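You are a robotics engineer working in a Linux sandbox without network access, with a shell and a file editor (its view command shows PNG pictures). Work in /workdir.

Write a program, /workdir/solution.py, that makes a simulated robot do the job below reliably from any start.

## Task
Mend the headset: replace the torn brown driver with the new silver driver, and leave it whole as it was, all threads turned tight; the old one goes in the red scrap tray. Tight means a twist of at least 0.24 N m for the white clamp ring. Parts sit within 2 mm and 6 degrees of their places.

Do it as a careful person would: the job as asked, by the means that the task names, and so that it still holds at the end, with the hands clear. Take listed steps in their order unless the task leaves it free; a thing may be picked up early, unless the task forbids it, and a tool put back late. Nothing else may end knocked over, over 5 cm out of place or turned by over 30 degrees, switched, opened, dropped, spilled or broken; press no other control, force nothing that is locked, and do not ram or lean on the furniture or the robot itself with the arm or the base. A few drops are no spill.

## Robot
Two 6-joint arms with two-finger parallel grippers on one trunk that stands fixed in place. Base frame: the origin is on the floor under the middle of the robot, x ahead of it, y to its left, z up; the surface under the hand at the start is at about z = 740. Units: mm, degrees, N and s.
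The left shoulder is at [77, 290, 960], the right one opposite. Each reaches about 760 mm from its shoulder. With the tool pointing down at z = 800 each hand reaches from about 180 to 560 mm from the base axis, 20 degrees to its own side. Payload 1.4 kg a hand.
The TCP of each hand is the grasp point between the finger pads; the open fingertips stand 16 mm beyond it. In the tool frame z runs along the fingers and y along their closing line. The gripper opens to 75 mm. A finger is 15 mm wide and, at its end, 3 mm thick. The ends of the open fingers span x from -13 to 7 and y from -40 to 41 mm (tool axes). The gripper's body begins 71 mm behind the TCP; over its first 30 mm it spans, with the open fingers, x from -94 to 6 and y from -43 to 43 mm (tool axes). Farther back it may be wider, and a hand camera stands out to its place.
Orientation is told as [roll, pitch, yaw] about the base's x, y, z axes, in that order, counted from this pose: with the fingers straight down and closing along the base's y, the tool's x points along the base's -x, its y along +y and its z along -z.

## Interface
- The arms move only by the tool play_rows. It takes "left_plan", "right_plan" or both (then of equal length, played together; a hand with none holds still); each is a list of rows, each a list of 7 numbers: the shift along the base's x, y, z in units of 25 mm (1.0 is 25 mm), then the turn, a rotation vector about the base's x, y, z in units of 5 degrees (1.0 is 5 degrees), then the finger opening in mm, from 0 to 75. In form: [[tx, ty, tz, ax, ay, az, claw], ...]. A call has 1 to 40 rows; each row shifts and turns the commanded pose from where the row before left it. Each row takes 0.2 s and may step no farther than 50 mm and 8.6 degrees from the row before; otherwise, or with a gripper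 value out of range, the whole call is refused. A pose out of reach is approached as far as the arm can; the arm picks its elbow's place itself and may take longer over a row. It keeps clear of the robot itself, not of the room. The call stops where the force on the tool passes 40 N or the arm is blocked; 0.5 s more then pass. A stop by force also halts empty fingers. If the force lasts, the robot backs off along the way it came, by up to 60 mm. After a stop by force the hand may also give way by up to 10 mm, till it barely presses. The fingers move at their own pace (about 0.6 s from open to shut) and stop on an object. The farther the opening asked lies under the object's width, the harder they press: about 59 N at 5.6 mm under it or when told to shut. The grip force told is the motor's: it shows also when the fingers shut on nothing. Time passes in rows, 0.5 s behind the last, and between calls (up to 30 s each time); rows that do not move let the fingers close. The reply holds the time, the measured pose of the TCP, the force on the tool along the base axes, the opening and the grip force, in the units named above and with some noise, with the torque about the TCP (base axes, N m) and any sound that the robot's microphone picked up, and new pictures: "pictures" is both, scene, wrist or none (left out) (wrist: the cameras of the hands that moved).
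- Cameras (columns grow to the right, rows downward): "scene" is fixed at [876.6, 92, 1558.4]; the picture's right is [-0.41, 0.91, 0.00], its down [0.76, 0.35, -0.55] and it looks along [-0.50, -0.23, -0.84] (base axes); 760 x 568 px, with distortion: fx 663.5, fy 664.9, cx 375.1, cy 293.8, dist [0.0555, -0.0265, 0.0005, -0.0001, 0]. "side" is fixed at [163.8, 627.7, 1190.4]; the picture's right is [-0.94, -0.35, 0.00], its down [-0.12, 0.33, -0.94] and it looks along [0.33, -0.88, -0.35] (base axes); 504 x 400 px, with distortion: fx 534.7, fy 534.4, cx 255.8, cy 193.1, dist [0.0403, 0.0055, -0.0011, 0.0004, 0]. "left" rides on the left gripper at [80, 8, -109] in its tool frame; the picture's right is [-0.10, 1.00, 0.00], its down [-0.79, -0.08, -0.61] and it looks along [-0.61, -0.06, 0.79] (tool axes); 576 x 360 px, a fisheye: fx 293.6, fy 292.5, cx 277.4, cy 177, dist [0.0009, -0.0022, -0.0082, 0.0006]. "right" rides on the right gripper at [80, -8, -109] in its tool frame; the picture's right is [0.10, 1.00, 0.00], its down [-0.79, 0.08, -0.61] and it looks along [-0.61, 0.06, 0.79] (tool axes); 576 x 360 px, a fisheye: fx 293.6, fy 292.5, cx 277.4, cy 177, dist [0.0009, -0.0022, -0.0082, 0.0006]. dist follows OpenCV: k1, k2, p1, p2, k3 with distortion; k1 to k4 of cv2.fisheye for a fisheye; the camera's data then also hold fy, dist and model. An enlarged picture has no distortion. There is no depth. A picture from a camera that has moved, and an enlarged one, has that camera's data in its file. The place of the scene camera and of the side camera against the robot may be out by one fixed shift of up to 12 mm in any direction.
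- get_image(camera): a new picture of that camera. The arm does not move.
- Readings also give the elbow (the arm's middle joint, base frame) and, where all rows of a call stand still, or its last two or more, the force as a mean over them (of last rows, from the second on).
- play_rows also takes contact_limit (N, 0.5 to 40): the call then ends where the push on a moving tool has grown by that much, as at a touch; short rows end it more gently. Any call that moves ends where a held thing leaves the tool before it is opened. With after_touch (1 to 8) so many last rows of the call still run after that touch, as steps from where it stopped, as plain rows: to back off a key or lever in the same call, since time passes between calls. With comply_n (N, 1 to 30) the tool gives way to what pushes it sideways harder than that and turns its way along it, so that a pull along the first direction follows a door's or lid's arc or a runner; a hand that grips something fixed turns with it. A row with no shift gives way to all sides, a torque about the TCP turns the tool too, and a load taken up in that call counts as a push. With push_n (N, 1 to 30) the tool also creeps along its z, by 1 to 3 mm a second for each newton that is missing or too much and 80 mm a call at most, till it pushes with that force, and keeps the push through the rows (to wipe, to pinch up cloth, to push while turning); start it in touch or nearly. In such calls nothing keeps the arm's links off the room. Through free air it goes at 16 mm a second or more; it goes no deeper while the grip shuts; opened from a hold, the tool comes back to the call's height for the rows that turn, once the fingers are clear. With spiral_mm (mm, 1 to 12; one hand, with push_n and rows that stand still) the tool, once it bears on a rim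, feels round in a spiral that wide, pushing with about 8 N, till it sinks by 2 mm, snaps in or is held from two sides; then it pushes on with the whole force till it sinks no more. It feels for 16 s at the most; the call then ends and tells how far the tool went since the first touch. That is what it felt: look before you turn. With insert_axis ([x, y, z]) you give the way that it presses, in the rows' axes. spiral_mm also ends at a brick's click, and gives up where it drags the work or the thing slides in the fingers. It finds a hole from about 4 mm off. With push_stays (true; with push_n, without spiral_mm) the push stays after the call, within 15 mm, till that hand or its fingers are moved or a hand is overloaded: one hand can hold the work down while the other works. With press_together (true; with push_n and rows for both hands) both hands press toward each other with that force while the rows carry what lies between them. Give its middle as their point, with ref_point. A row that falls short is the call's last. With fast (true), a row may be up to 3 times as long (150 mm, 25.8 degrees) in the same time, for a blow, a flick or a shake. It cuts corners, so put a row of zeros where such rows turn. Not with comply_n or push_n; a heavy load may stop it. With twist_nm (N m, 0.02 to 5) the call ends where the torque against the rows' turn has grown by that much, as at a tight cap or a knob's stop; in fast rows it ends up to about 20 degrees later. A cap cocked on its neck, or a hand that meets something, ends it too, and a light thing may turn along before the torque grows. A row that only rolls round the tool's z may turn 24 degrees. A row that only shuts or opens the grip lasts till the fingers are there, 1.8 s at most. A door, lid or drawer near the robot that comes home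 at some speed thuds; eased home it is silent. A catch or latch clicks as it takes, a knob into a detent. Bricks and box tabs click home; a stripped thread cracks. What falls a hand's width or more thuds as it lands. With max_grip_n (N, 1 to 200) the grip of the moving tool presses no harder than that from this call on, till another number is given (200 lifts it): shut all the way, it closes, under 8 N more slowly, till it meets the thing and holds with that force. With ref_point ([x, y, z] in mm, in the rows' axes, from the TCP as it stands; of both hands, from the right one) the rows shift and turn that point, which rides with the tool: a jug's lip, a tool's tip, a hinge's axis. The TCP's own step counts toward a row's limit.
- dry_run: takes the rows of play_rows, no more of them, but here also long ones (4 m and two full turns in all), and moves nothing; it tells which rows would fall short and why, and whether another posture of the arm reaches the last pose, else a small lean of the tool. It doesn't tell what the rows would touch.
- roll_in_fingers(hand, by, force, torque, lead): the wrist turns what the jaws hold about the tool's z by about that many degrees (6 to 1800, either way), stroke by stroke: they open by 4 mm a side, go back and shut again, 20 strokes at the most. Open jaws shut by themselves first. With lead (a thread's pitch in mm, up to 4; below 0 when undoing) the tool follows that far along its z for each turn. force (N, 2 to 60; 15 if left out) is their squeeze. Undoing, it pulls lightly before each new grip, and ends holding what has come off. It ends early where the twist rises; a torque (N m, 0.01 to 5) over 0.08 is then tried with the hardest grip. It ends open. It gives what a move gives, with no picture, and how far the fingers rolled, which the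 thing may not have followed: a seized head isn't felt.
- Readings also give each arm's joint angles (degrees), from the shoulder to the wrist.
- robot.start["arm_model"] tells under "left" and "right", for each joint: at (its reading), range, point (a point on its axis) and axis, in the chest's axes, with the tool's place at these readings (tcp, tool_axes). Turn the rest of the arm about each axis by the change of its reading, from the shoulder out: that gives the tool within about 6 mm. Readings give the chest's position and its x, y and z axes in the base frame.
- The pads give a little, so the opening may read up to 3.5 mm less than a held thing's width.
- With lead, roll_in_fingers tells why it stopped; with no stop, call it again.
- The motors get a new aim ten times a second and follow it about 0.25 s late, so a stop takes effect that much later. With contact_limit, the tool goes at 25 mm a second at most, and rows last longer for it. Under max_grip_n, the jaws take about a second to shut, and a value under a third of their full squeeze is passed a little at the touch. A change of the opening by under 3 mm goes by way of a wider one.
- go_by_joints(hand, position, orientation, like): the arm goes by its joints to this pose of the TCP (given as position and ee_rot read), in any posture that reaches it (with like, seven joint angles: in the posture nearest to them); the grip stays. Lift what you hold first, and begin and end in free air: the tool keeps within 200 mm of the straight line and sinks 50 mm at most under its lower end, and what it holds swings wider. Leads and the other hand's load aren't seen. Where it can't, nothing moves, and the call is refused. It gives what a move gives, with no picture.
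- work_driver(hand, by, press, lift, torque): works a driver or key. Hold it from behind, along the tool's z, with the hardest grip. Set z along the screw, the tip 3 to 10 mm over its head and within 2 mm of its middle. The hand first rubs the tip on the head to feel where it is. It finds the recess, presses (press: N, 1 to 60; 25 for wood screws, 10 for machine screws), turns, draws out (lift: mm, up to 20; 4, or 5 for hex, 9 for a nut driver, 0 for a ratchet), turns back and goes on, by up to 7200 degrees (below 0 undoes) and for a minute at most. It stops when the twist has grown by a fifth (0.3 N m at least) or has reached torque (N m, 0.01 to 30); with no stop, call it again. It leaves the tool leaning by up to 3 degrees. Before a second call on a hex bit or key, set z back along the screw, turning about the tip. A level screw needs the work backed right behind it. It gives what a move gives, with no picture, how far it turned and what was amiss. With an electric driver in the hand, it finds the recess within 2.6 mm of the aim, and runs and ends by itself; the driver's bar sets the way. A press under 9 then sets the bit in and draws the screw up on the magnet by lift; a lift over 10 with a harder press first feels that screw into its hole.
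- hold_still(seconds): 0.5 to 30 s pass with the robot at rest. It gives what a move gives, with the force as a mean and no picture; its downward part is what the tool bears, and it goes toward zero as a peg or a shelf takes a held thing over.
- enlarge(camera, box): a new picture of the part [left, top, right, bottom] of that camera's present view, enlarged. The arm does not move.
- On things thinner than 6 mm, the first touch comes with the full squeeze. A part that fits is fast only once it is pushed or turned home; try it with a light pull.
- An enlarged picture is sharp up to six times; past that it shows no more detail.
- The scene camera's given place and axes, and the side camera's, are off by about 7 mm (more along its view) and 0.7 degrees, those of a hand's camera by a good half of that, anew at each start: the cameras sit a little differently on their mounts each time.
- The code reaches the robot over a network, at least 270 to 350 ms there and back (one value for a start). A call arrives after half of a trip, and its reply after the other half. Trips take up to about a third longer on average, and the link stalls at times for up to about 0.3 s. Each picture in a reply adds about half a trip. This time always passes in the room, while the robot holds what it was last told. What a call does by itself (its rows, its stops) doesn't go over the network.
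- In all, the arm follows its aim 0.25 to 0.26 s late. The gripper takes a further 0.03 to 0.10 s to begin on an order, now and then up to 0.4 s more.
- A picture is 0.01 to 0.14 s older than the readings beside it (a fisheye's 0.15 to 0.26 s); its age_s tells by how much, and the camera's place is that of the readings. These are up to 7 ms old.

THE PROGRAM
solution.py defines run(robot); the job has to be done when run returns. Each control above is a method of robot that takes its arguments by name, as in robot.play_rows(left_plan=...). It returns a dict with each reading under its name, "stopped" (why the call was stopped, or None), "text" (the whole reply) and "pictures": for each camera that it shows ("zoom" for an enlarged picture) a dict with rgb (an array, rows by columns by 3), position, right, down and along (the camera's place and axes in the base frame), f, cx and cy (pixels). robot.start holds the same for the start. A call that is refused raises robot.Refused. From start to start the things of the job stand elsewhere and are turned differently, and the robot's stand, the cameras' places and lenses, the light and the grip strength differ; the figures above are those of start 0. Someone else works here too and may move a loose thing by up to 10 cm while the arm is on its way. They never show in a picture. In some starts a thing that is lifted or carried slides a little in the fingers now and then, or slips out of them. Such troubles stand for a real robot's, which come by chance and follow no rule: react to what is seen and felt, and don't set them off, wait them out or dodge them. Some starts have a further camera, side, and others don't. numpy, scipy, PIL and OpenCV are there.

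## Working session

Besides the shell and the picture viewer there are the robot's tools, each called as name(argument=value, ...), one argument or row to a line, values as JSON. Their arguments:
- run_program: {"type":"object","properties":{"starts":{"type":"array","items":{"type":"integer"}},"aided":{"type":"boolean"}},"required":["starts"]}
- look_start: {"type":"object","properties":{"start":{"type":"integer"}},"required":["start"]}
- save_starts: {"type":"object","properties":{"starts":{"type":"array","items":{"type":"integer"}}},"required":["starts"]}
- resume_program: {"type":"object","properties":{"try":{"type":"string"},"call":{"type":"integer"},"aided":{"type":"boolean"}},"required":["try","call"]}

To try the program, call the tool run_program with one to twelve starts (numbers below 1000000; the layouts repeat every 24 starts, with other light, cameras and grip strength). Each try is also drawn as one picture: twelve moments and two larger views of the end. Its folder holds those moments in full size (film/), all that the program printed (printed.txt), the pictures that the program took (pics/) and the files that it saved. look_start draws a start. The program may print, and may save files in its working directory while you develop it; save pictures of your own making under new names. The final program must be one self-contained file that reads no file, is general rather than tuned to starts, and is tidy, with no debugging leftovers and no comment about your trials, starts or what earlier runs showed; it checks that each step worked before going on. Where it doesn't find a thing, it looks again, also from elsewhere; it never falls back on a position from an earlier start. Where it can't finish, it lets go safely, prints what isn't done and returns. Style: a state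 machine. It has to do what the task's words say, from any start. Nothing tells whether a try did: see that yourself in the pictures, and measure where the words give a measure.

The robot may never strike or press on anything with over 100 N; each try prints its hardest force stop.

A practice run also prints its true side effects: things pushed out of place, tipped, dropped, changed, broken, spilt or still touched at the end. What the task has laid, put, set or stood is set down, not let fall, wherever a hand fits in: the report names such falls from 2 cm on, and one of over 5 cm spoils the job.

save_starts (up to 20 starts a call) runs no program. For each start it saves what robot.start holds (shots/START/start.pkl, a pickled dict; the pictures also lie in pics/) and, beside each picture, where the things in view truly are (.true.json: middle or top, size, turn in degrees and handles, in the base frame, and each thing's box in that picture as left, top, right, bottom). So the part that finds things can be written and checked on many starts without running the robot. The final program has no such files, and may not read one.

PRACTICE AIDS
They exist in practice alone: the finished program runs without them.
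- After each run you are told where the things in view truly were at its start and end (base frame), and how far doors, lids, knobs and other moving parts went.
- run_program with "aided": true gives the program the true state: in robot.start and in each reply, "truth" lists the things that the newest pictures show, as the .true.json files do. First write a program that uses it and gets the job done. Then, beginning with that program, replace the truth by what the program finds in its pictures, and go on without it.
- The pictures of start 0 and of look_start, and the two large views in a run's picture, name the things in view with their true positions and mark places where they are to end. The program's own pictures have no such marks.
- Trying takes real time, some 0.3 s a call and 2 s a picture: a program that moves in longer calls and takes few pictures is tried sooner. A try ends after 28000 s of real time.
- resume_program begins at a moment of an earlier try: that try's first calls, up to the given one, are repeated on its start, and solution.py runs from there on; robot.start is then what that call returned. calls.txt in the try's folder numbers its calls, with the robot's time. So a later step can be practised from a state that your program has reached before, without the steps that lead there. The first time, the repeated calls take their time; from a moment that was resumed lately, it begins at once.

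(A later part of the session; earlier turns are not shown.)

```bash
cd /workdir/dev; cat src/d_job.py
```

```text
# ---------------------------------------------------------------- room on the mat

class Room:
    """A map of the free space over the mat: what the bare mat was seen through."""

    CELL = 4
    POINTS = plane_points(np.arange(-156, 157, CELL), np.arange(-396, 397, CELL), 0)
    LAYERS = POINTS + np.arange(0, 25, CELL)[:, None, None, None] * UP

    def __init__(self):
        self.free = np.zeros(self.LAYERS.shape[:3], bool)

    def near(self, place, radius):
        return np.linalg.norm(self.POINTS[..., :2] - place[:2], axis=-1) < radius

    def add(self, view):
        self.free |= sample(view.bare, view.project(self.LAYERS)) > 0.9

    def renew(self, views):
        """Believe these views, wherever they reach, over what was seen before."""
        for view in views:
            self.free &= sample(cv2.erode(view.clear, np.ones((5, 5))), view.project(self.LAYERS)) < 0.9
        for view in views:
            self.add(view)

    def revise(self, view, place, radius):
        """Take whatever this view shows round a place, other than the mat in any shade, as an obstacle."""
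        covered = sample((view.clear > 0) & (view.warmth > 0.22), view.project(self.POINTS)) > 0.9
        self.free[0] &= ~(self.near(place, radius) & covered)

    def mark(self, place, radius, free):
        self.free[:, self.near(place, radius)] = free

    def clearances(self):
        blocked = (~self.free.all(0)).astype(np.uint8)
        blocked &= cv2.boxFilter(blocked, -1, (3, 3), normalize=False) > 1
        return self.CELL * cv2.distanceTransform(np.pad(1 - blocked, 1), cv2.DIST_L2, 5)[1:-1, 1:-1]

    def clearance(self, place):
        return float(sample(self.clearances(), self.cells(place[None]))[0])

    def cells(self, points):
        return (points[..., 1::-1] + MAT_HALF[::-1]) / self.CELL

    def crowding(self, points):
        """The share of these points that lies on something other than the mat or the table."""
        return float(sample(~self.free.all(0), self.cells(points)).mean())

    def spot(self, least, wanted, cost, allowed):
        """The allowed place that costs least, counting in what it lacks of the wanted room."""
        places, clearances = self.POINTS[::2, ::2].reshape(-1, 3), self.clearances()[::2, ::2].ravel()
        costs = [cost(place) - 4 * min(room, wanted + 15) + 60 * max(wanted - room, 0) if room >= least else np.inf
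                 for place, room in zip(places, clearances)]
        for index in np.argsort(costs)[:np.isfinite(costs).sum()]:
            if allowed(places[index]):
                return places[index]
        raise Setback("there is no free spot within reach")


# ---------------------------------------------------------------- picking and placing

TRAVEL_HEIGHT = 68
STRAY_HEIGHT = 105
HEADSET_HEIGHT = 34
THREAD_RISE = 3.5
THREAD_TURN = 765
RING_HOLE = 17.5
PRY_OPENING = 42
MOST_SEATING_TILT = 20
TIGHT_TWIST = 0.5


@dataclass
class Grip:
    """A part in the fingers: its top from the tip in tool axes, as it is and as the camera puts it."""
    part: Part
    tilt: float
    offset: np.ndarray
    seen_offset: np.ndarray
    lean: float

    @property
    def droop(self):
        """How much lower the part hangs because it leans."""
        return self.part.radius * np.sin(np.radians(max(self.lean - 2, 0)))


def first(results):
    """The first of these results that is not None; the later ones are not worked out."""
    return next((result for result in results if result is not None), None)


class Bench:
    """The two hands, what is known of the things on the mat, and the skills to move them."""

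    def __init__(self, robot):
        self.robot = robot
        self.heard = []
        self.hands = [Hand(robot, name, self.heard) for name in ("left", "right")]
        self.located = False
        self.worker, self.helper = self.hands
        self.room = Room()
        self.cup = self.nest = self.tray = None
        self.tilt = LEAST_TILT
        self.on_cup = {PAD, RING, GRILLE, OLD_DRIVER}
        self.places = {}   # the tops of the parts that lie loose
        self.lost = {}     # parts that have gone missing, and near which place

    # -- looking

    def locate_hands(self):
        """Find the mat, and each hand's true pose over it."""
        axes, origin = find_mat([View(self.robot.get_image(camera=name)["pictures"][name])
                                 for name in ("scene", "left", "right")])
        for hand in self.hands:
            hand.set_mat(axes, origin)
            hand.calibrate()
            if not hand.localise(hand.view, doubt=80):
                raise Setback(f"the {hand.name} hand does not see the mat's grid")
            self.room.add(hand.view)
        self.square_up()
        self.located = True

    def square_up(self):
        """Take the mat's pose in the base frame from where both hands have found themselves."""
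        left, right = self.hands
        axes = rotation([0, 0, heading(left.read_tip - right.read_tip) - heading(left.tip - right.tip)])
        origin = np.mean([hand.read_tip - axes @ hand.tip for hand in self.hands], axis=0)
        for hand in self.hands:
            pose = hand.pose()
            hand.set_mat(axes, origin)
            hand.correct(*pose)
        for hand in self.hands:
            hand.keep_off = self.other(hand).rest_pose()[0]

    @staticmethod
    def rest(hand):
        tip, axes = hand.rest_pose()
        if np.linalg.norm(tip - hand.tip) > 25:
            hand.rise_to(TRAVEL_HEIGHT)
            hand.claw = hand.claw if hand.grip else FULL_OPENING
            hand.move(tip, axes, pace=25)

    def other(self, hand):
        return self.hands[hand is self.hands[0]]

    def survey(self):
        """Map the bare mat anew from both hands' rest poses."""
        for hand in self.hands:
            self.rest(hand)
        self.room.renew([hand.view for hand in self.hands if hand.look()])

    def overviews(self, hint):
        """Look from one place after another, nearest to the hint first; yields the hand that looks."""
        for hand in sorted(self.hands, key=lambda hand: apart(hand.pivot, hint)):
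            self.rest(hand)
            if hand.look():
                yield hand
        targets = plane_points([-60, 90], [-300, -150, 0, 150, 300], 0).reshape(-1, 3)
        for target in sorted(targets, key=lambda target: apart(target, hint)):
            hand = min(self.hands, key=lambda hand: apart(hand.pivot, target))
            yaw = hand.outward(target)
            tip = at(hand.pivot + min(apart(hand.pivot, target) - 90, 400) * rotation([0, 0, yaw])[:, 0], 140)
            if hand.reaches(tip, yaw, LEAST_TILT, headroom=0):
                self.rest(self.other(hand))
                hand.move(tip, attitude(yaw, LEAST_TILT))
                if hand.look():
                    yield hand

    def candidates(self, hand, part, heights, looks=None):
        """Where the hand's last view may show a part, other than where other parts are known to lie."""
        others = [top for other, top in self.places.items() if other is not part]
        return [place for place in search(hand.view, looks or part.looks, heights)
                if not any(in_line(hand.view, place, other) for other in others)]

    def spy(self, hand, part, z, looks=None):
        """The part's top, if the hand's last view shows it level anywhere at about this height."""
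        for place in self.candidates(hand, part, [z], looks)[:3]:
            seen = fit_part(hand.zoom(place, part.radius + 25), part, place)
            if seen and abs(seen.top[2] - z) < 20 and seen.lean < 8:
                return seen.at_height(z)
        return None

    def spy_stray(self, hand, part):
        """A lost part, however it lies, if the hand's last view shows it; the nearer places are tried first."""
        places = self.candidates(hand, part, part.height + STRAY_RISES)
        places = [place for place in places if apart(place, self.lost[part]) < 130][:4] + places[:4]
        sightings = (fit_stray(hand.zoom(np.array(place), part.radius + 30), part, np.array(place))
                     for place in dict.fromkeys(map(tuple, places)))
        return next((seen for seen in sightings if seen and seen.quality > 0.65), None)

    def find(self, part):
        """Where a loose part lies: where it was last seen, or else by a search."""
        if part not in self.places:
            top = first(self.spy(hand, part, part.height) for hand in self.overviews(self.helper.pivot))
            if top is None:
                self.lose(part, np.zeros(3), "is not to be seen")
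            self.places[part] = top
        return self.places[part]

    def lose(self, part, place, how):
        """Note that a part has gone missing near a place, and break off the step."""
        self.on_cup.discard(part)
        self.places.pop(part, None)
        self.lost[part] = place
        raise Setback(f"the {part.name} {how}")

    def find_tray(self):
        self.tray = first(find_tray(hand.view) for hand in self.overviews(self.helper.pivot))
        if self.tray is None:
            raise Setback("the scrap tray is not to be seen")

    def nearest_hand(self, place):
        """The hand that works at a place with the least tilt, and that tilt."""
        hand = min(self.hands, key=lambda hand: (hand.least_tilt(place), apart(hand.pivot, place)))
        if np.isinf(hand.least_tilt(place)):
            raise Setback("no hand reaches there")
        return hand, hand.least_tilt(place)

    def tray_is_filled(self):
        """Look into the tray from right over it."""
        for _ in range(2):
            hand, tilt = self.nearest_hand(self.tray.middle + TRAY_HEIGHT * UP)
            self.rest(self.other(hand))
            hand.claw = FULL_OPENING
            hand.hover(at(self.tray.middle, 72), attitude(hand.outward(self.tray.middle), tilt), TRAVEL_HEIGHT)
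            tray = find_tray(hand.view)
            if tray and apart(tray.middle, self.tray.middle) < 25:
                return tray.is_filled(hand.view)
            self.find_tray()
        return False

    def see_cup(self, hand):
        """Zoom in on the cup and take its axis anew if its dots show; gives the view and its lift."""
        view = hand.zoom(at(self.cup, 38), 52)
        cup = fit_cup(view, self.cup)
        if cup is None:
            return view, None
        self.cup = at(cup, 0)
        return view, cup[2]

    def see_on_cup(self, hand, part):
        view = hand.zoom(at(self.cup, 48), 62) if part is PAD else self.see_cup(hand)[0]
        return fit_part(view, part, at(self.cup, part.seat + 1))

    @staticmethod
    def see_held(hand, grip):
        """Follow a part that has slid or tipped in the fingers."""
        top = hand.tip + hand.axes @ grip.offset
        view = hand.zoom(top - 4 * UP, grip.part.radius + 12)
        seen = fit_part(view, grip.part, top) or fit_stray(view, grip.part, top, 10)
        if seen is None:
            raise Setback(f"the {grip.part.name} is not seen in the fingers")
        grip.lean = seen.lean
        slide = seen.top - hand.tip - hand.axes @ grip.seen_offset
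        if np.linalg.norm(np.cross(slide, seen.ray)) > 0.5 or np.linalg.norm(slide) > 3:
            grip.offset = grip.offset + hand.axes.T @ slide
            grip.seen_offset = grip.seen_offset + hand.axes.T @ slide

    # -- gripping

    @staticmethod
    def grip_point(part, top, axes, depth):
        """Where the tip goes; a little past the axis, as a leaning finger is lowest at its near corner."""
        ahead = np.cross(axes[:, 1], UP)
        return top + part.aside * axes[:, 1] + 1.5 * ahead - depth * UP

    def close_on(self, hand, part, see, axes, tilt, depth, tolerance=2.5, fit=fit_part):
        """From a hover, go down round the part that see() finds and shut on it."""
        goal = self.grip_point(part, see(), axes, depth)
        hand.align(goal, axes)
        hand.descend(goal, above=depth + 9)
        hand.look()
        top = see()
        goal = self.grip_point(part, top, axes, depth)
        hand.descend(goal, above=depth + 3.5)
        if not hand.centre(goal, tolerance):
            raise Setback(f"the fingers do not come over the {part.name}")
        hand.descend(goal, stall=3)
        if hand.tip[2] > top[2] - 0.5 * part.depth or apart(hand.tip, goal) > 3.5:
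            raise Setback(f"the fingers do not get round the {part.name}")
        hand.settle()
        hand.shut(part.force)
        hand.look()
        seen = fit(hand.zoom(top - 4 * UP, part.radius + 12), part, top, 9)
        if seen is None:
            raise Setback(f"the {part.name} has moved in the fingers")
        if abs(hand.opening - part.width) > 2.5 + 0.1 * seen.lean:
            raise Setback(f"the fingers read {hand.opening:.1f} mm on the {part.name}")
        offsets = [hand.axes.T @ (point - hand.tip) for point in (seen.at_height(top[2]), seen.top)]
        return Grip(part, tilt, *offsets, seen.lean)

    def free_yaw(self, hand, part, top, tilt, axis=UP):
        """The heading, within reach, at which the fingers close level on a part and have room round it."""
        self.room.mark(top, part.radius + 4, True)
        half = part.opening / 2
        prints = np.vstack([plane_points(range(-10, 23, 4), part.aside + side * (half + np.arange(0, 10, 3)), 0)
                            for side in (-1, 1)])
        outward = hand.outward(top)

        def cost(turn):
            axes = rotation([0, 0, outward + turn])
            return 200 * self.room.crowding(top + prints @ axes.T) + 1500 * abs(axes[:, 1] @ axis) + abs(turn) / 3

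        turns = sorted(range(-90, 91, 10), key=cost)
        return outward + next((turn for turn in turns if hand.reaches(top, outward + turn, tilt, 40)), 0)

    def pick_up(self, hand, part, tilt, depth):
        """Take a loose part from where it lies flat."""
        top = self.find(part)

        def see():
            guess = self.places[part]
            seen = fit_part(hand.zoom(guess - 4 * UP, part.radius + 18), part, guess, reach=12)
            if seen is None or not self.lies_flat(part, seen):
                self.lose(part, guess, "no longer lies where it did")
            self.places[part] = seen.at_height(part.height + ground(seen.top))
            return self.places[part]

        self.rest(self.other(hand))
        hand.claw = part.opening
        yaw = hand.outward(top)
        hand.hover(self.grip_point(part, top, attitude(yaw, tilt), -30), attitude(yaw, tilt), TRAVEL_HEIGHT)
        top = see()
        self.room.add(hand.view)
        best = self.free_yaw(hand, part, top, tilt)
        axes = attitude(best, tilt)
        if abs(best - yaw) > 5:
            hand.hover(self.grip_point(part, top, axes, -30), axes, 0)
        hand.grip = self.close_on(hand, part, see, axes, tilt, depth)
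        del self.places[part]

    @staticmethod
    def lies_flat(part, seen):
        return seen.lean < 4.5 and abs(seen.top[2] - ground(seen.top) - part.height) < 5

    def retrieve(self, part):
< truncated lines 339-531 >
...e=28)
            self.hide_held(hand)
            self.room.revise(hand.view, spot, wanted)
            if self.room.clearance(spot) >= min(room, wanted - 8):
                return self.lower_and_release(hand, top, axes)
        raise Setback(f"no spot stays free for the {part.name}")

    def park(self, hand):
        """Set the held part down near the cup, on the hand's own side."""
        side = np.sign(hand.pivot[1] - self.other(hand).pivot[1])
        self.put_down(hand, lambda place: apart(place, self.cup) + 0.5 * max(apart(place, hand.pivot), 280)
                      + 300 * (side * (place[1] - self.cup[1]) < 60))

    def pass_on(self, hand, taker, tilt):
        """Set the held part down where the taker reaches it with this tilt, and neither arm has to stretch."""
        part, start = hand.grip.part, hand.tip
        self.put_down(hand, lambda place: max(apart(place, each.pivot) for each in self.hands) + 0.3 * apart(place, start),
                      lambda place: taker.reaches_out(at(place, part.height + 15), tilt))

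    def fetch(self, hand, part, least_tilt, most_tilt, depth):
        """Take up a loose part with a tilt in this range; it is first moved nearer if need be."""
        top = self.find(part)
        if hand.least_tilt(top) > most_tilt:
            self.survey()
            bearer, tilt = self.nearest_hand(top)
            self.pick_up(bearer, part, tilt, max(part.depth, 0.4 * part.height))
            self.pass_on(bearer, hand, least_tilt)
            top = self.find(part)
        self.pick_up(hand, part, max(least_tilt, hand.least_tilt(top)), depth)

    # -- putting together

    def put_on(self, part, rise=0.0):
        """Fetch a part, lower it onto the cup and let go of it."""
        hand = self.worker
        self.fetch(hand, part, self.tilt, max(self.tilt, MOST_SEATING_TILT), part.depth)
        if part in DRIVERS and not 2 < (hand.axes @ hand.grip.offset)[2] < 6:
            self.places[part] = hand.tip + hand.axes @ hand.grip.offset
            self.let_go(hand, part.opening, TRAVEL_HEIGHT)
            raise Setback("the fingers sit too deep or too high on the driver")

        def goal():
            self.see_cup(hand)
            self.see_held(hand, hand.grip)
            if hand.grip.lean > 4.5:
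                raise Setback(f"the {part.name} does not sit level in the fingers")
            return at(self.cup, part.seat + rise) - axes @ hand.grip.offset

        for _ in range(3):
            axes = self.carry(hand, at(self.cup, part.seat + rise), hand.outward(self.cup), above=part.entry + 20)
            aim = goal()
            hand.align(aim, axes)
            hand.descend(aim, above=part.entry + 5)
            hand.look()
            aim = goal()
            hand.descend(aim, above=part.entry)
            hand.look()
            hand.centre(aim, 1.5 if part is PAD else 0.8)
            hand.descend(aim, stall=5)
            hand.look()
            goal()
            if self.is_down_on_cup(hand):
                return self.leave_on_cup(hand)
        raise Setback(f"the {part.name} does not go down into its place")

    def is_down_on_cup(self, hand):
        """Whether the held part is in its place.  Lifted from there, ring and pad might take the headset along."""
        part, top = hand.grip.part, hand.tip + hand.axes @ hand.grip.offset
        across, above = {PAD: (5, 6), RING: (4, THREAD_RISE + 2.4)}.get(part, (1.6, 2.4))
        return apart(top, self.cup) < across and top[2] < part.seat + above

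    def leave_on_cup(self, hand):
        part = hand.grip.part
        self.on_cup.add(part)
        self.let_go(hand, part.width + (20 if part is PAD else 9), part.seat + 18)

    def seating(self, part, yaw=0):
        """How far a part on the cup is from its seat, in mm and in degrees."""
        self.worker.claw = FULL_OPENING
        self.hover_over_cup(part, yaw)
        seen = self.see_on_cup(self.worker, part)
        if seen is None:
            self.lose(part, self.cup, "is not seen on the cup")
        return np.array([apart(seen.at_height(part.seat), self.cup), seen.lean])

    def press_pad(self, yaw):
        """Push the pad home with both open fingers on its crest."""
        hand = self.worker
        hand.claw = 72
        axes = self.hover_over_cup(PAD, yaw)
        goal = at(self.cup, PAD.seat - 10)
        hand.align(goal, axes)
        hand.descend(goal, stall=4)
        for _ in range(3):
            hand.nudge(-9 * UP, pace=3)
        hand.rise_to(PAD.seat + 12)

    def stroke_span(self):
        """How far to either side of straight outward the worker can turn over the cup."""
        hand, tip = self.worker, at(self.cup, RING.seat - RING.depth)
        spans = range(80, 10, -10)
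        return next((span for span in spans if all(hand.reaches(tip, hand.outward(tip) + side * span, self.tilt, 25)
                                                   for side in (-1, 1))), 20)

    def stroke(self, direction, step, done=lambda: False):
        """Grip the ring and turn it by one stroke of the wrist, or until done(); gives the angle."""
        hand, span = self.worker, self.stroke_span()
        hand.claw = RING.opening
        axes = self.hover_over_cup(RING, -direction * span)
        if self.see_on_cup(hand, RING) is None:
            raise Setback("the clamp ring is not seen on the cup")
        goal = at(self.cup, RING.seat - RING.depth + 1)
        hand.align(goal, axes)
        hand.descend(goal, above=RING.depth + 6)
        hand.look()
        hand.centre(goal, 2.5)
        hand.descend(goal, stall=4)
        if hand.tip[2] > goal[2] + 3 or apart(hand.tip, goal) > 4:
            raise Setback("the fingers do not get round the clamp ring")
        hand.relax()
        hand.shut(40)
        if abs(hand.opening - RING.width) > 3:
            raise Setback(f"the fingers read {hand.opening:.1f} mm on the clamp ring")
        start = hand.yaw
        hand.nudge(-10 * UP, pace=5)
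        count = int(np.ceil(2 * span / step))
        with suppress(GripLost):
            for _ in range(count):
                hand.nudge(np.zeros(3), direction * 2 * span / count * UP)
                if done():
                    break
        angle = abs(wrap(hand.yaw - start))
        self.let_go(hand, RING.opening, RING.seat + 12)
        return angle


# ---------------------------------------------------------------- the job

class Job(Bench):
    """The state machine: each state does a step, checks it and returns the next state.

    A state that meets a setback is followed by the state recover, and then taken up again.
    """

    TRIES = 10

    def __init__(self, robot):
        super().__init__(robot)
        self.interrupted = None
        self.tries = Counter()
        self.unscrewed, self.to_unscrew = 0.0, THREAD_TURN
        self.done = {"take the torn driver out": False, "put the torn driver in the tray": False,
                     "fit the new driver": False, "fit the grille": False,
                     "tighten the clamp ring": False, "fit the ear pad": False}

    def run(self):
        state = self.get_bearings
        while state is not None:
            name = state.__name__.replace("_", " ")
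            self.tries[name] += 1
            if self.tries[name] > self.TRIES:
                print(f"Giving up at: {name}")
                break
            try:
                print(name)
                state = state()
            except (Setback, self.robot.Refused) as setback:
                print(f"  setback: {setback}")
                self.interrupted = self.interrupted if state == self.recover else state
                state = self.recover
        for hand in self.hands if self.located else ():
            self.withdraw(hand)
        missing = [step for step, done in self.done.items() if not done]
        print("Not done: " + "; ".join(missing) if missing else "The headset is mended.")

    def empty(self, hand):
        """Set down what a hand still holds, open it and lift it clear."""
        if hand.grip and not hand.holds:
            self.lost[hand.grip.part], hand.grip = hand.tip, None
        if hand.grip and self.is_down_on_cup(hand):
            self.leave_on_cup(hand)
        if hand.grip:
            self.park(hand)
        height = STRAY_HEIGHT if self.lost else TRAVEL_HEIGHT
        if hand.tip[2] < height - 2:
            self.let_go(hand, max(hand.claw, hand.opening + 10), height)

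    def withdraw(self, hand):
        """Leave the hand empty and clear of the work; what finds no spot is lowered where it is."""
        with suppress(Setback, self.robot.Refused):
            self.empty(hand)
        with suppress(Setback, self.robot.Refused):
            if hand.grip:
                hand.descend(at(hand.tip, 0), stall=4)
                self.let_go(hand, hand.grip.part.opening, STRAY_HEIGHT)
            self.rest(hand)

    # -- states

    def recover(self):
        for hand in self.hands if self.located else ():
            self.empty(hand)
        if OLD_DRIVER in self.lost and self.tray and self.tray_is_filled():
            del self.lost[OLD_DRIVER]
            self.interrupted = self.check_tray
        for part in list(self.lost):
            self.retrieve(part)
        del self.tries["recover"]
        return self.interrupted

    def get_bearings(self):
        if not self.located:
            self.locate_hands()
        for hand in self.hands:
            self.rest(hand)
        for hand in self.hands:
            if hand.look():
                self.room.add(hand.view)
        self.square_up()
        pad = first(self.spy(hand, PAD, PAD.seat, HEADSET_LOOKS) for hand in self.overviews(np.zeros(3)))
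        if pad is None:
            raise Setback("the headset is not to be seen")
        self.cup = at(pad, 0)
        self.worker, self.tilt = self.nearest_hand(at(self.cup, 35))
        self.helper = self.other(self.worker)
        return self.loosen_pad

    def loosen_pad(self):
        for _ in range(4):
            if PAD in self.on_cup and self.pad_fast:
                self.pry_pad()
        return self.take_pad_off

    def remove(self, part):
        """Take a part off the cup and set it aside, unless it is off; tells whether it is off now."""
        if part in self.on_cup and self.take_off(part):
            self.park(self.worker)
        return part not in self.on_cup

    def take_pad_off(self):
        return self.unscrew_ring if self.remove(PAD) else self.loosen_pad

    def unscrew_ring(self):
        while RING in self.on_cup and self.unscrewed < self.to_unscrew:
            self.unscrewed += max(self.stroke(+1, 180), 20)
        return self.take_ring_off

    def take_ring_off(self):
        if self.remove(RING):
            return self.fit_grille if self.done["fit the new driver"] else self.take_grille_off
        self.to_unscrew = self.unscrewed + 100
        return self.unscrew_ring

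    def take_grille_off(self):
        if not self.remove(GRILLE):
            raise Setback("the grille sticks")
        return self.take_old_driver_out

    def take_old_driver_out(self):
        if OLD_DRIVER in self.on_cup:
            if not self.take_off(OLD_DRIVER):
                raise Setback("the torn driver sticks")
            self.pass_on(self.worker, self.helper, MOST_SEATING_TILT)
        self.done["take the torn driver out"] = True
        return self.scrap_old_driver

    def scrap_old_driver(self):
        self.find_tray()
        height = (TRAY_FLOOR + OLD_DRIVER.height) * UP
        hand, tilt = self.nearest_hand(self.tray.middle + height)
        self.fetch(hand, OLD_DRIVER, tilt, tilt + 14, 0.4 * OLD_DRIVER.height)
        for _ in range(3):
            middle = self.tray.middle
            axes = self.carry(hand, middle + height, hand.outward(middle), above=34)
            self.hide_held(hand)
            tray = find_tray(hand.view)
            if tray is None:
                break
            self.tray = tray
            if apart(tray.middle, middle) < 10:
                self.lower_and_release(hand, tray.middle + height, axes)
                return self.check_tray
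        raise Setback("the scrap tray is no longer where it was")

    def check_tray(self):
        if self.tray_is_filled():
            self.done["put the torn driver in the tray"] = True
            return self.fit_new_driver
        self.places.pop(OLD_DRIVER, None)
        self.lost[OLD_DRIVER], self.interrupted = self.tray.middle, self.scrap_old_driver
        return self.recover

    def fit(self, part, limits, rise=0.0):
        """Put a part on the cup unless it sits there; one that sits badly is taken off again.

        A ring that does not come off has taken the thread, and is judged when it has been tightened.
        """
        if part not in self.on_cup:
            self.put_on(part, rise)
        misfit = self.seating(part)
        if np.any(misfit > limits) and (self.remove(part) or part is not RING):
            raise Setback(f"the {part.name} sat {misfit[0]:.1f} mm and {misfit[1]:.1f} degrees off its seat")

    def fit_new_driver(self):
        self.fit(NEW_DRIVER, limits=(1.6, 3.5))
        self.done["fit the new driver"] = True
        return self.fit_grille

    def fit_grille(self):
        self.fit(GRILLE, limits=(2.0, 2.5))
        self.done["fit the grille"] = True
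        return self.set_ring_on

    def set_ring_on(self):
        self.fit(RING, limits=(THREAD_RISE + 3, 5), rise=THREAD_RISE)
        return self.tighten_ring

    def tighten_ring(self):
        hand, twists, turned = self.worker, [], 0.0

        def tight():
            running = np.clip(np.median(twists), 0.05, 0.35) if twists else 0.15
            return bool(twists) and twists[-1] > running + TIGHT_TWIST

        def feel():
            twists.append(hand.twist)
            return tight()

        if RING not in self.on_cup:
            return self.set_ring_on
        while not tight() and turned < 1400:
            turned += max(self.stroke(-1, 40 if turned < 420 else 10, feel), 20)
        if tight() and np.all(self.seating(RING) < (1.6, 3)):
            self.done["tighten the clamp ring"] = True
            return self.fit_pad
        print("  the clamp ring has not gone down tight; it is taken off again")
        self.unscrewed, self.to_unscrew = 0.0, min(turned, THREAD_TURN) + 100
        return self.unscrew_ring

    def fit_pad(self):
        if PAD not in self.on_cup:
            self.put_on(PAD)
        for yaw in (0, 45, -45):
            if not self.pad_fast:
                self.press_pad(yaw)
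        if not self.pad_fast and self.remove(PAD):
            raise Setback("the ear pad has not gone home")
        if not any(np.all(self.seating(PAD, yaw) < (2.5, 3)) for yaw in (0, 30, -30)):
            self.pry_pad()
            self.remove(PAD)
            raise Setback("the ear pad sat askew")
        self.done["fit the ear pad"] = True
        return None


def run(robot):
    Job(robot).run()
```

```bash
cd /workdir/dev; sed -n 335,535p src/d_job.py
```

```text
    def lies_flat(part, seen):
        return seen.lean < 4.5 and abs(seen.top[2] - ground(seen.top) - part.height) < 5

    def retrieve(self, part):
        """Search for a lost part, wherever and however it lies.  One that lies on something is laid flat."""
        seen = first(self.spy_stray(hand, part) for hand in self.overviews(self.lost[part]))
        if seen is None:
            raise Setback(f"the {part.name} is not to be seen")
        hand, tilt = self.nearest_hand(seen.top)

        def see():
            nonlocal seen
            seen = fit_stray(hand.zoom(seen.top - 4 * UP, part.radius + 22), part, seen.top)
            if seen is None:
                raise Setback(f"the {part.name} is not where it seemed to be")
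            self.lost[part] = seen.top
            return seen.top

        def hover(yaw):
            hand.hover(self.grip_point(part, seen.top, attitude(yaw, tilt), -40), attitude(yaw, tilt), TRAVEL_HEIGHT)
            return attitude(yaw, tilt)

        self.rest(self.other(hand))
        hand.claw = part.opening
        hover(hand.outward(seen.top))
        top = see()
        if self.lies_flat(part, seen):
            self.room.mark(top, part.radius + 3, False)
            self.places[part] = seen.at_height(part.height + ground(top))
        elif apart(top, self.cup) < 6 and top[2] < part.seat + 7 and seen.lean < 8:
            self.on_cup.add(part)
        else:
            axes = hover(self.free_yaw(hand, part, top, tilt, seen.axis))
            depth = min(0.4 * part.height + 4, PAD.depth, top[2] - ground(top) - 3)
            hand.grip = self.close_on(hand, part, see, axes, tilt, depth, fit=fit_stray)
        del self.lost[part]
        if hand.grip:
            self.park(hand)

    def hover_over_cup(self, part, yaw=0, aside=0.0):
        hand = self.worker
        self.rest(self.helper)
        axes = attitude(hand.outward(self.cup) + yaw, self.tilt)
        clearance = TRAVEL_HEIGHT if apart(hand.tip, self.cup) > 15 else part.seat + 10
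        hand.hover(at(self.cup, part.seat + 24) + aside * axes[:, 1], axes, clearance)
        return axes

    @property
    def pad_fast(self):
        """The pad pops when it comes loose and snaps when it goes home; a pull on it tells the same."""
        return next((sound == "snap" for sound in self.heard[::-1] if sound in ("pop", "snap")), True)

    def pry_pad(self):
        """Lever the pad out of its snap, which holds more than the headset weighs.

        One fingertip stands inside the clamp ring and keeps the cup down.  The other finger grips
        the pad's outside and lifts it as the hand rolls towards the headband.
        """
        hand = self.worker
        hand.claw = PRY_OPENING
        side = np.sign(self.cup @ attitude(hand.outward(self.cup), 0)[:, 1])
        aside = side * (PAD.radius + RING_HOLE) / 2
        axes = self.hover_over_cup(PAD, aside=aside)
        seen = self.see_on_cup(hand, PAD)
        if seen is None:
            elsewhere = self.spy(hand, PAD, PAD.seat, HEADSET_LOOKS)
            if elsewhere is None and self.nest is not None:
                self.lose(PAD, self.cup, "has left the cup")
            self.cup = self.cup if elsewhere is None else at(elsewhere, 0)
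            raise Setback("the ear pad is not where the cup was seen")
        self.cup = at(seen.top, 0)
        self.nest = self.cup if self.nest is None else self.nest
        if seen.top[2] > PAD.seat + 3:
            return
        goal = at(self.cup, GRILLE.seat) + aside * axes[:, 1] + 4 * hand.ahead
        hand.align(goal, axes)
        hand.descend(goal, above=PAD.seat + 3 - GRILLE.seat)
        hand.look()
        hand.centre(goal, 2)
        hand.descend(goal, stall=4)
        if hand.tip[2] > RING.seat + 2:
            raise Setback("the fingers do not get round the ear pad")
        hand.nudge(-12 * UP, pace=4)
        hand.shut(200)
        for _ in range(4):
            was_fast = self.pad_fast
            hand.nudge(np.zeros(3), 5 * side * hand.ahead, rest=1)
            if not was_fast or hand.opening < PAD.width + 4:
                break
        hand.open(PRY_OPENING)
        hand.rise_to(PAD.seat + 8, pace=6)

    def cup_stays(self, hand, part):
        """Whether the cup has stayed in its nest now that the part is lifted."""
        hand.look()
        view, lift = self.see_cup(hand)
        if part is not PAD:
            return lift is not None and lift < 1.5
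        grille = fit_part(view, GRILLE, at(self.cup, GRILLE.seat + 2))
        return grille is None or grille.top[2] < GRILLE.seat + 2.8

    def take_off(self, part):
        """Lift a part off the cup; tells whether it came."""
        hand, was_loose = self.worker, not self.pad_fast
        hand.claw = 45 if part in DRIVERS else part.opening
        axes = self.hover_over_cup(part, aside=part.aside)
        sightings = [self.see_on_cup(hand, part)]
        if sightings[0] is None:
            self.lose(part, self.cup, "is not seen on the cup")

        def see():
            seen = sightings.pop() if sightings else self.see_on_cup(hand, part)
            if seen is None:
                raise Setback(f"the {part.name} is out of sight")
            if part is PAD:
                self.cup = at(seen.top, 0)
            seated = part is not PAD and seen.lean < 4 and apart(seen.at_height(part.seat), self.cup) < 1.5
            return seen.at_height(part.seat) if seated else seen.top

        def snapped():
            return part is PAD and was_loose and self.pad_fast

        grip = self.close_on(hand, part, see, axes, self.tilt, part.depth, tolerance=1.2 if part in DRIVERS else 2.5)
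        gripped = hand.tip
        if part is PAD:
            hand.nudge(2 * UP, -3 * hand.ahead)
        hand.ease_up(7 if part is PAD else 4, until=snapped)
        came = not snapped() and self.cup_stays(hand, part)
        if part is PAD:
            self.heard.append("pop" if came else "snap")
        if came:
            hand.grip = grip
            self.on_cup.remove(part)
            return True
        if part is PAD:
            hand.look()
            self.see_held(hand, grip)
            gripped = at(self.nest, PAD.seat) - axes @ grip.offset
            hand.align(gripped, axes)
            hand.centre(gripped, 1.5)
        hand.descend(gripped - 2 * UP, stall=20)
        self.let_go(hand, part.opening, part.seat + 14)
        return False

    @staticmethod
    def let_go(hand, opening, height):
        hand.relax()
        hand.grip = None
        hand.open(min(opening, FULL_OPENING))
        hand.rise_to(height, pace=6)

    # -- carrying

    def carry(self, hand, top, yaw, above):
        """Bring the held part over the place for its top, passing over the headset."""
        grip = hand.grip
        axes = attitude(yaw, grip.tilt)
        offset = axes @ grip.offset
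        over = max([HEADSET_HEIGHT, *(part.seat for part in self.on_cup)])
        self.rest(self.other(hand))
        hand.hover(top - offset + (above + grip.droop) * UP, axes, over + 8 + grip.part.height + grip.droop - offset[2])
        if not hand.holds:
            raise Setback(f"the {grip.part.name} has slipped")
        return axes

    @staticmethod
    def hide_held(hand):
        part, top = hand.grip.part, hand.tip + hand.axes @ hand.grip.offset
        hand.view.hide(np.vstack([top + (part.radius + 4) * CIRCLE + z * UP for z in (3, -part.height - 3)]))

    def lower_and_release(self, hand, top, axes):
        """Stand the held part where its top is to be and let go of it."""
        grip, part = hand.grip, hand.grip.part
        goal = top + grip.droop * UP - axes @ grip.offset
        hand.align(goal, axes)
        hand.descend(goal, above=9)
        hand.look()
        hand.descend(goal - 0.5 * UP, stall=4)
        if hand.tip[2] > goal[2] + 6:
            hand.look()
            self.see_held(hand, grip)
        self.room.mark(top, part.radius + 3, False)
        reached = hand.tip + hand.axes @ grip.offset
        if reached[2] > top[2] + grip.droop + 6:
            raise Setback(f"something lies under the {part.name}")
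        self.places[part] = at(reached, top[2])
        self.let_go(hand, part.opening - 2, top[2] + 18)

    def put_down(self, hand, cost, allowed=lambda place: True):
        """Set the held part down on the bare spot that costs least."""
        part, tilt = hand.grip.part, hand.grip.tilt
        wanted = part.aside + part.opening / 2 + 10
        for _ in range(4):
            spot = self.room.spot(part.radius + 7, wanted, cost,
                                  lambda place: hand.reaches_out(at(place, part.height), tilt) and allowed(place))
            top, room = at(spot, part.height), self.room.clearance(spot)
            axes = self.carry(hand, top, hand.outward(spot), above=28)
            self.hide_held(hand)
            self.room.revise(hand.view, spot, wanted)
            if self.room.clearance(spot) >= min(room, wanted - 8):
                return self.lower_and_release(hand, top, axes)
```

```bash
cd /workdir/dev; cat src/c_parts.py
```

```text
# ---------------------------------------------------------------- the parts

def warm(view):
    return np.minimum(view.warmth, 1.0)


def bright(view):
    return view.light


def dark(view):
    return -view.light


def white(view):
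    return view.light - 1.5 * np.abs(view.warmth - 0.5)


@dataclass(frozen=True)
class Edge:
    """Where one of some colour measures drops as one leaves a round part.

    The edge is the silhouette of some circles (radius, height under the top), or of the hole they
    enclose, between two angles counted from the side that faces the camera.
    """
    measures: tuple
    circles: tuple
    arc: tuple = (0, 180)
    hole: bool = False

    def drop(self, view, inside, outside):
        images = [view.measured(measure) for measure in self.measures]
        return np.max([sample(image, inside) - sample(image, outside) for image in images], axis=0)


@dataclass(frozen=True)
class Looks:
    """A part's edges and the colour of a circle on its top; fine edges, if any, serve from close by."""
    edges: tuple
    face_radius: float
    face_warmth: tuple
    face_light: tuple
    fine_edges: tuple = ()


@dataclass(frozen=True, eq=False)
class Part:
    name: str
    radius: float
    height: float
    seat: float      # height of its top when it sits in the cup
    entry: float     # from this far above its seat on, it may meet the cup
    width: float     # what the fingers read when they hold it
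    opening: float   # finger opening to go round it
    depth: float     # how far under its top the tip goes
    force: float
    looks: Looks
    aside: float = 0.0   # the grip's distance from its axis


def rounding(radius, side):
    """Circles that make up the rounded top of the pad."""
    return tuple((radius + side * 9.5 * np.sin(a), 9.5 * (np.cos(a) - 1)) for a in np.radians(range(0, 91, 10)))


PAD = Part("ear pad", radius=47.3, height=31.5, seat=57.7, entry=10, width=18.3, opening=36, depth=11, force=25, aside=38,
           looks=Looks((Edge((warm, dark), rounding(37.75, 1), (85, 180)),
                        Edge((bright,), ((46.75, -21.2),), (0, 50)),
                        Edge((warm, dark), rounding(38.3, -1), (0, 60), hole=True)),
                       37.5, (0.15, 0.8), (-1.2, 0.7)))
RING = Part("clamp ring", radius=27, height=15, seat=42.0, entry=11, width=52.6, opening=66, depth=8, force=30,
            looks=Looks((Edge((white,), ((26.9, -0.4), (27.1, -15.2))),
                         Edge((white,), ((17.5, -0.2), (17.6, -1.8)), hole=True)),
                        22.0, (0.25, 0.75), (-0.7, 1.3)))
GRILLE = Part("grille", radius=22.5, height=5.9, seat=39.9, entry=7.5, width=43.6, opening=58, depth=3.6, force=15,
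              looks=Looks((Edge((warm,), ((22.05, 0.2),), (90, 180)), Edge((bright,), ((22.27, -0.75),), (0, 80))),
                          19.0, (0.8, 1.9), (-0.7, 1.3)))
OLD_DRIVER = Part("torn driver", radius=20, height=16, seat=38.7, entry=6, width=38.8, opening=54, depth=3.6, force=12,
                  looks=Looks((Edge((warm,), ((18.35, 0.3),), (0, 90)), Edge((warm,), ((18.6, -0.35),), (90, 180))),
                              16.0, (0.6, 1.6), (-2.6, 0.45)))
NEW_DRIVER = Part("new driver", radius=20, height=16, seat=38.7, entry=6, width=38.8, opening=54, depth=3.8, force=12,
                  looks=Looks((Edge((bright,), ((17.95, 0.4),), (0, 90)), Edge((bright,), ((18.15, -0.35),), (90, 180)),
                               Edge((dark,), ((19.5, 0.3), (19.7, -8.1)))),
                              12.5, (0.15, 0.8), (-0.7, 1.3),
                              (Edge((bright,), ((18.27, -0.35),), (90, 180)), Edge((dark,), ((8.95, -1.3),), (0, 70)),
                               Edge((bright,), ((8.95, -1.3),), (115, 180)))))
DRIVERS = (OLD_DRIVER, NEW_DRIVER)

# How a part that has fallen may lie: its axis, and how far its top is raised by what is under it.
STRAY_AXES = [UP] + [rotation(lean * way)[:, 2] for lean, step in ((16, 6), (32, 4)) for way in CIRCLE[::step]]
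STRAY_RISES = np.array([2, 18, 34])

# From afar the whole headset is told by the copper that shows in the middle of its pad.
HEADSET_LOOKS = replace(PAD.looks, edges=(Edge((warm,), ((16.5, GRILLE.seat - PAD.seat),)),))


@dataclass
class Sighting:
    """A part as seen: the middle of its top, its axis, and the line of sight to it.

    The distance along the line of sight is the least certain, so what is known of the part's place
    is used to fix it.
    """
    top: np.ndarray
    axis: np.ndarray
    ray: np.ndarray
    quality: float

    def __post_init__(self):
        self.ray = self.ray / np.linalg.norm(self.ray)

    def at_height(self, z):
        return self.top + self.ray * (z - self.top[2]) / self.ray[2]

    def over(self, place):
        """The point of the line of sight that lies nearest to the vertical through a place."""
        return self.top + self.ray * ((place - self.top)[:2] @ self.ray[:2]) / (self.ray[:2] @ self.ray[:2])

    @property
    def lean(self):
        return float(np.degrees(np.arccos(min(1.0, self.axis[2]))))


def edge_points(edge, view, top, axes=np.eye(3)):
    """Points on an edge, in the part's axes, and the directions that lead off the part in the view."""
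    camera = axes.T @ (view.position - top)
    angles = np.arange(edge.arc[0] + 2.5, edge.arc[1], 5)
    angles = np.radians(heading(camera) + np.r_[angles, -angles])
    outward = np.c_[np.cos(angles), np.sin(angles), 0 * angles]
    points = np.array([radius * outward + z * UP for radius, z in edge.circles])
    across = np.cross(np.cross(UP, outward), camera - points.mean(0))
    across *= (-1 if edge.hole else 1) / np.linalg.norm(across, axis=1, keepdims=True)
    return points[(points * across).sum(2).argmax(0), np.arange(len(angles))], across


def face_matches(view, looks, top, axes=np.eye(3)):
    pixels = view.project(top + looks.face_radius * CIRCLE @ axes.T)
    pixels = pixels[sample(view.clear, pixels) > 0.9]
    warmth, light = sample(view.warmth, pixels), sample(view.light, pixels)
    fitting = ((looks.face_warmth[0] < warmth) & (warmth < looks.face_warmth[1])
               & (looks.face_light[0] < light) & (light < looks.face_light[1]))
    return len(pixels) >= 12 and fitting.mean() > 0.65


def scan(view, edges, middle, reach, step):
    """The place within reach of middle, at its height, where these edges stand out best."""
    offsets = np.arange(-reach, reach + 0.01, step)
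    tops = (middle + plane_points(offsets, offsets, 0)).reshape(-1, 1, 3)
    votes = []
    for edge in edges:
        points, across = (rows[::2] for rows in edge_points(edge, view, middle))
        inside, outside = [view.project(tops + points + side * 0.7 * step * across) for side in (-1, 1)]
        shown = sample(view.clear, inside) * sample(view.clear, outside)
        votes.append(np.clip(edge.drop(view, inside, outside) / 0.35, -0.5, 1) * shown)
    score = np.hstack(votes).mean(1)
    return score.max(), tops[score.argmax(), 0]


def fit_part(view, part, guess, reach=9.0, axis=UP):
    """The part, with its top within reach of the guess and its axis near this one; or None."""
    level, turn = view.levelled(axis, guess), leaning(axis)
    seen = fit_grille(level, guess, reach) if part is GRILLE else fit_edges(level, part, guess, reach)
    return seen and Sighting(guess + turn @ (seen.top - guess), turn @ seen.axis, turn @ seen.ray, seen.quality)


def fit_stray(view, part, guess, reach=18.0):
    """The part near the line of sight to the guess, at any lean and on whatever it lies; or None."""
    trials = []
    for middle in (view.on_plane(view.project(guess), z) for z in guess[2] + np.array([-16, 0, 16])):
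        for axis in STRAY_AXES:
            level = view.levelled(axis, middle)
            score, top = scan(level, part.looks.edges, middle, reach, 2)
            if face_matches(level, part.looks, top):
                trials.append((score, middle + leaning(axis) @ (top - middle), axis))
    sightings = [fit_part(view, part, top, 3, axis) for _, top, axis in sorted(trials, key=lambda trial: -trial[0])[:10]]
    possible = [seen for seen in sightings if seen and -5 < seen.top[2] - ground(seen.top) - part.height < 55]
    return max(possible, key=lambda seen: seen.quality - seen.lean / 1000, default=None)


def fit_edges(view, part, guess, reach):
    """A nearly level part from its edges, or None."""
    fine_edges = part.looks.fine_edges if np.linalg.norm(guess - view.position) < 200 else ()
    top = scan(view, part.looks.edges + fine_edges, guess, reach, 1.5)[1]
    doubt = np.array([20, 20, 4, 8, 8])
    blur = max(0.3, 1.2 / view.pixels_per_mm(top))

    def pose(change):
        return top + change[:3], rotation([change[3], change[4], 0])

    change, quality = np.zeros(5), 0.0
    for window in (3.0, 2.0, 1.0, 1.0):
        place, axes = pose(change)
        window += blur
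        offsets = np.linspace(-window, window, 41)
        rows, shown = [], 0
        for edge in fine_edges or part.looks.edges:
            points, across = edge_points(edge, view, place, axes)
            pixels, steps, _ = line_normals(view, place + points @ axes.T, across @ axes.T)
            line = pixels[:, None] + offsets[:, None] * steps[:, None]
            drop = edge.drop(view, line - blur * steps[:, None], line + blur * steps[:, None])
            weights = np.maximum(drop - 0.8 * drop.max(1, keepdims=True), 0) + 1e-9
            weights *= np.abs(offsets - offsets[drop.argmax(1), None]) < 1.5 * blur
            seen = pixels + (weights @ offsets / weights.sum(1))[:, None] * steps
            clear = sample(view.clear, line).min(1) > 0.9
            shown += clear.sum()
            rows.append(np.c_[points, seen, steps / (steps ** 2).sum(1, keepdims=True)][clear & (drop.max(1) > 0.1)])
        rows = np.vstack(rows)
        if len(rows) < 20:
            return None

        def residuals(change):
            place, axes = pose(change)
            misses = ((view.project(place + rows[:, :3] @ axes.T) - rows[:, 3:5]) * rows[:, 5:]).sum(1)
            return np.r_[robust(misses / (0.25 * window)), change / doubt]

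        fit = least_squares(residuals, change, max_nfev=25)
        change, quality = fit.x, (np.abs(fit.fun[:-5]) < 1).sum() / shown
    place, axes = pose(change)
    if quality < 0.55 or not face_matches(view, part.looks, place, axes):
        return None
    return Sighting(place, axes[:, 2], place - view.position, quality)


def round_marks(view, mask, z, radii, roundness):
    """Middles of the mask's round patches, taken to lie at height z, with a radius in this range."""
    marks = []
    for outline in cv2.findContours(mask.astype(np.uint8), cv2.RETR_LIST, cv2.CHAIN_APPROX_NONE)[0]:
        rim = view.on_plane(outline[:, 0], z)
        middle = (rim.max(0) + rim.min(0)) / 2
        spokes = np.linalg.norm(rim - middle, axis=1)
        outer = len(rim) >= 12 and cv2.contourArea(outline, oriented=True) < 0
        if outer and radii[0] < spokes.mean() < radii[1] and spokes.std() < roundness * spokes.mean():
            marks.append(middle)
    return np.reshape(marks, (-1, 3))


GRILLE_HOLES = np.vstack([np.zeros(3), 6.43 * CIRCLE[::6], 12.66 * CIRCLE[::3]])


def fit_grille(view, guess, reach):
    """The nearly level grille from the pattern of its holes, or None."""
    face = cv2.medianBlur(view.rgb, int(10 * view.pixels_per_mm(guess)) | 1)
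    unlike = np.abs(np.log((cv2.GaussianBlur(view.rgb, (0, 0), 1) + 8.0) / (face + 8.0))).max(2) > 0.2
    holes = round_marks(view, unlike, guess[2], (1.1, 3.0), 0.2)
    middles = [hole for hole in holes if apart(hole, guess) < reach + 5]
    if len(holes) < 10 or not middles:
        return None

    def misses(pose):
        points = pose[:3] + GRILLE_HOLES @ (rotation([*pose[3:5], 0]) @ rotation(pose[5] * UP)).T
        gaps = view.on_plane(view.project(points), guess[2])[:, None, :2] - holes[:, :2]
        return gaps[np.arange(len(points)), np.linalg.norm(gaps, axis=2).argmin(1)].ravel()

    poses = sorted(([*middle, 0, 0, turn] for middle in middles for turn in range(0, 60, 6)),
                   key=lambda pose: np.abs(misses(np.array(pose))).sum())
    fit = min((least_squares(misses, pose, loss="cauchy", f_scale=0.3) for pose in poses[:4]), key=lambda fit: fit.cost)
    quality = np.mean(np.hypot(fit.fun[::2], fit.fun[1::2]) < 0.4)
    if quality < 0.5:
        return None
    return Sighting(fit.x[:3], rotation([*fit.x[3:5], 0])[:, 2], fit.x[:3] - view.position, quality)


def search(view, looks, heights):
    """Places on the mat, then round it, where a part's top may be at about these heights; best first."""
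    found = []
    tiles = [plane_points(np.arange(-175, 176, 50), np.arange(-425, 426, 50), z).reshape(-1, 3) for z in heights]
    for middle in np.vstack(tiles):
        pixels = view.project(middle + plane_points(*[np.arange(-30, 31, 6)] * 2, 0))
        if sample((view.clear > 0) & ~view.mat, pixels).mean() > 0.04:
            score, top = scan(view, looks.edges, middle, 25, 2.5)
            if score > 0.25 and face_matches(view, looks, top):
                found.append((score, top))
    places = []
    for _, top in sorted(found, key=lambda entry: (-ground(entry[1]), -entry[0])):
        if not any(in_line(view, top, other) for other in places):
            places.append(top)
    return places


def in_line(view, a, b):
    """Whether two points show at nearly the same place in a view."""
    return np.linalg.norm(view.project(a) - view.project(b)) < 15 * view.pixels_per_mm(a)


DOT_CIRCLE, DOT_HEIGHT, DOT_COUNT = 32.0, 25.6, 12


def fit_cup(view, guess):
    """The cup's axis from the white dots on its baffle, with z = how far it is lifted; or None."""
    grey = cv2.GaussianBlur(view.rgb.astype(np.float32).mean(2), (0, 0), 1)
    size = int(7 * view.pixels_per_mm(at(guess, DOT_HEIGHT))) | 1
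    around = cv2.morphologyEx(grey, cv2.MORPH_OPEN, cv2.getStructuringElement(cv2.MORPH_ELLIPSE, (size, size)))
    peak = cv2.dilate(grey, np.ones((size // 2, size // 2)))
    marks = round_marks(view, (grey > 1.5 * around + 8) & (grey > (peak + around) / 2), DOT_HEIGHT, (1.6, 2.9), 0.12)
    middles = (guess + plane_points(*[np.arange(-15, 15.1, 0.5)] * 2, 0)).reshape(-1, 3)[:, :2]
    misses = np.abs(np.linalg.norm(marks[:, :2] - middles[:, None], axis=2) - DOT_CIRCLE)
    best = np.minimum(misses, 1.5).sum(1).argmin()
    middle, dots = middles[best], marks[misses[best] < 1.5]
    if len(dots) < 4:
        return None
    angles = np.arctan2(dots[:, 1] - middle[1], dots[:, 0] - middle[0])
    pitch = 2 * np.pi / DOT_COUNT
    phase = np.angle(np.exp(1j * DOT_COUNT * angles).sum()) / DOT_COUNT
    angles = np.round((angles - phase) / pitch) * pitch

    def residuals(x):
        ring = DOT_CIRCLE * np.c_[np.cos(angles + x[3]), np.sin(angles + x[3]), 0 * angles]
        return (view.on_plane(view.project(x[:3] + DOT_HEIGHT * UP + ring), DOT_HEIGHT) - dots)[:, :2].ravel()

    fit = least_squares(residuals, [*middle, 0, phase], loss="soft_l1", f_scale=0.2, x_scale=[1, 1, 1, 0.03])
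    return fit.x[:3] if np.median(np.abs(fit.fun)) < 0.4 else None


TRAY_HALF, TRAY_HEIGHT, TRAY_FLOOR = np.array([55.0, 42.5]), 22.0, 4.0


def red(view):
    logs = np.log(cv2.GaussianBlur(view.rgb.astype(np.float32), (0, 0), 1) + 4)
    return (view.warmth > 0.75) & (logs[..., 0] - 2 * logs[..., 1] + logs[..., 2] > 0.25)


@dataclass
class Tray:
    middle: np.ndarray
    axes: np.ndarray

    def is_filled(self, view):
        """Whether as much as a driver's top, which is not red, shows between the tray's walls."""
        inside = plane_points(*[np.arange(-half, half + 1) for half in TRAY_HALF - 5], TRAY_HEIGHT - 2)
        pixels = view.project(self.middle + inside @ self.axes.T)
        return sample(~red(view) & (view.clear > 0), pixels).sum() > 0.65 * np.pi * OLD_DRIVER.radius ** 2


def find_tray(view):
    """The red tray, or None.  Its footprint is red both at its foot and at its rim."""
    votes = np.where(red(view), 1.0, -1.0) * view.clear

    def evidence(points):
        return np.min([sample(votes, view.project(points + z * UP)) for z in (1, TRAY_HEIGHT - 1)], axis=0)

    middle = np.zeros(3)
    for reach, cell in ((520, 8), (110, 2.5)):
        score, axes, middle = best_rectangle(evidence, TRAY_HALF - 2, middle, reach, cell)
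    return Tray(at(middle, ground(middle)), axes) if score > 0.3 else None
```

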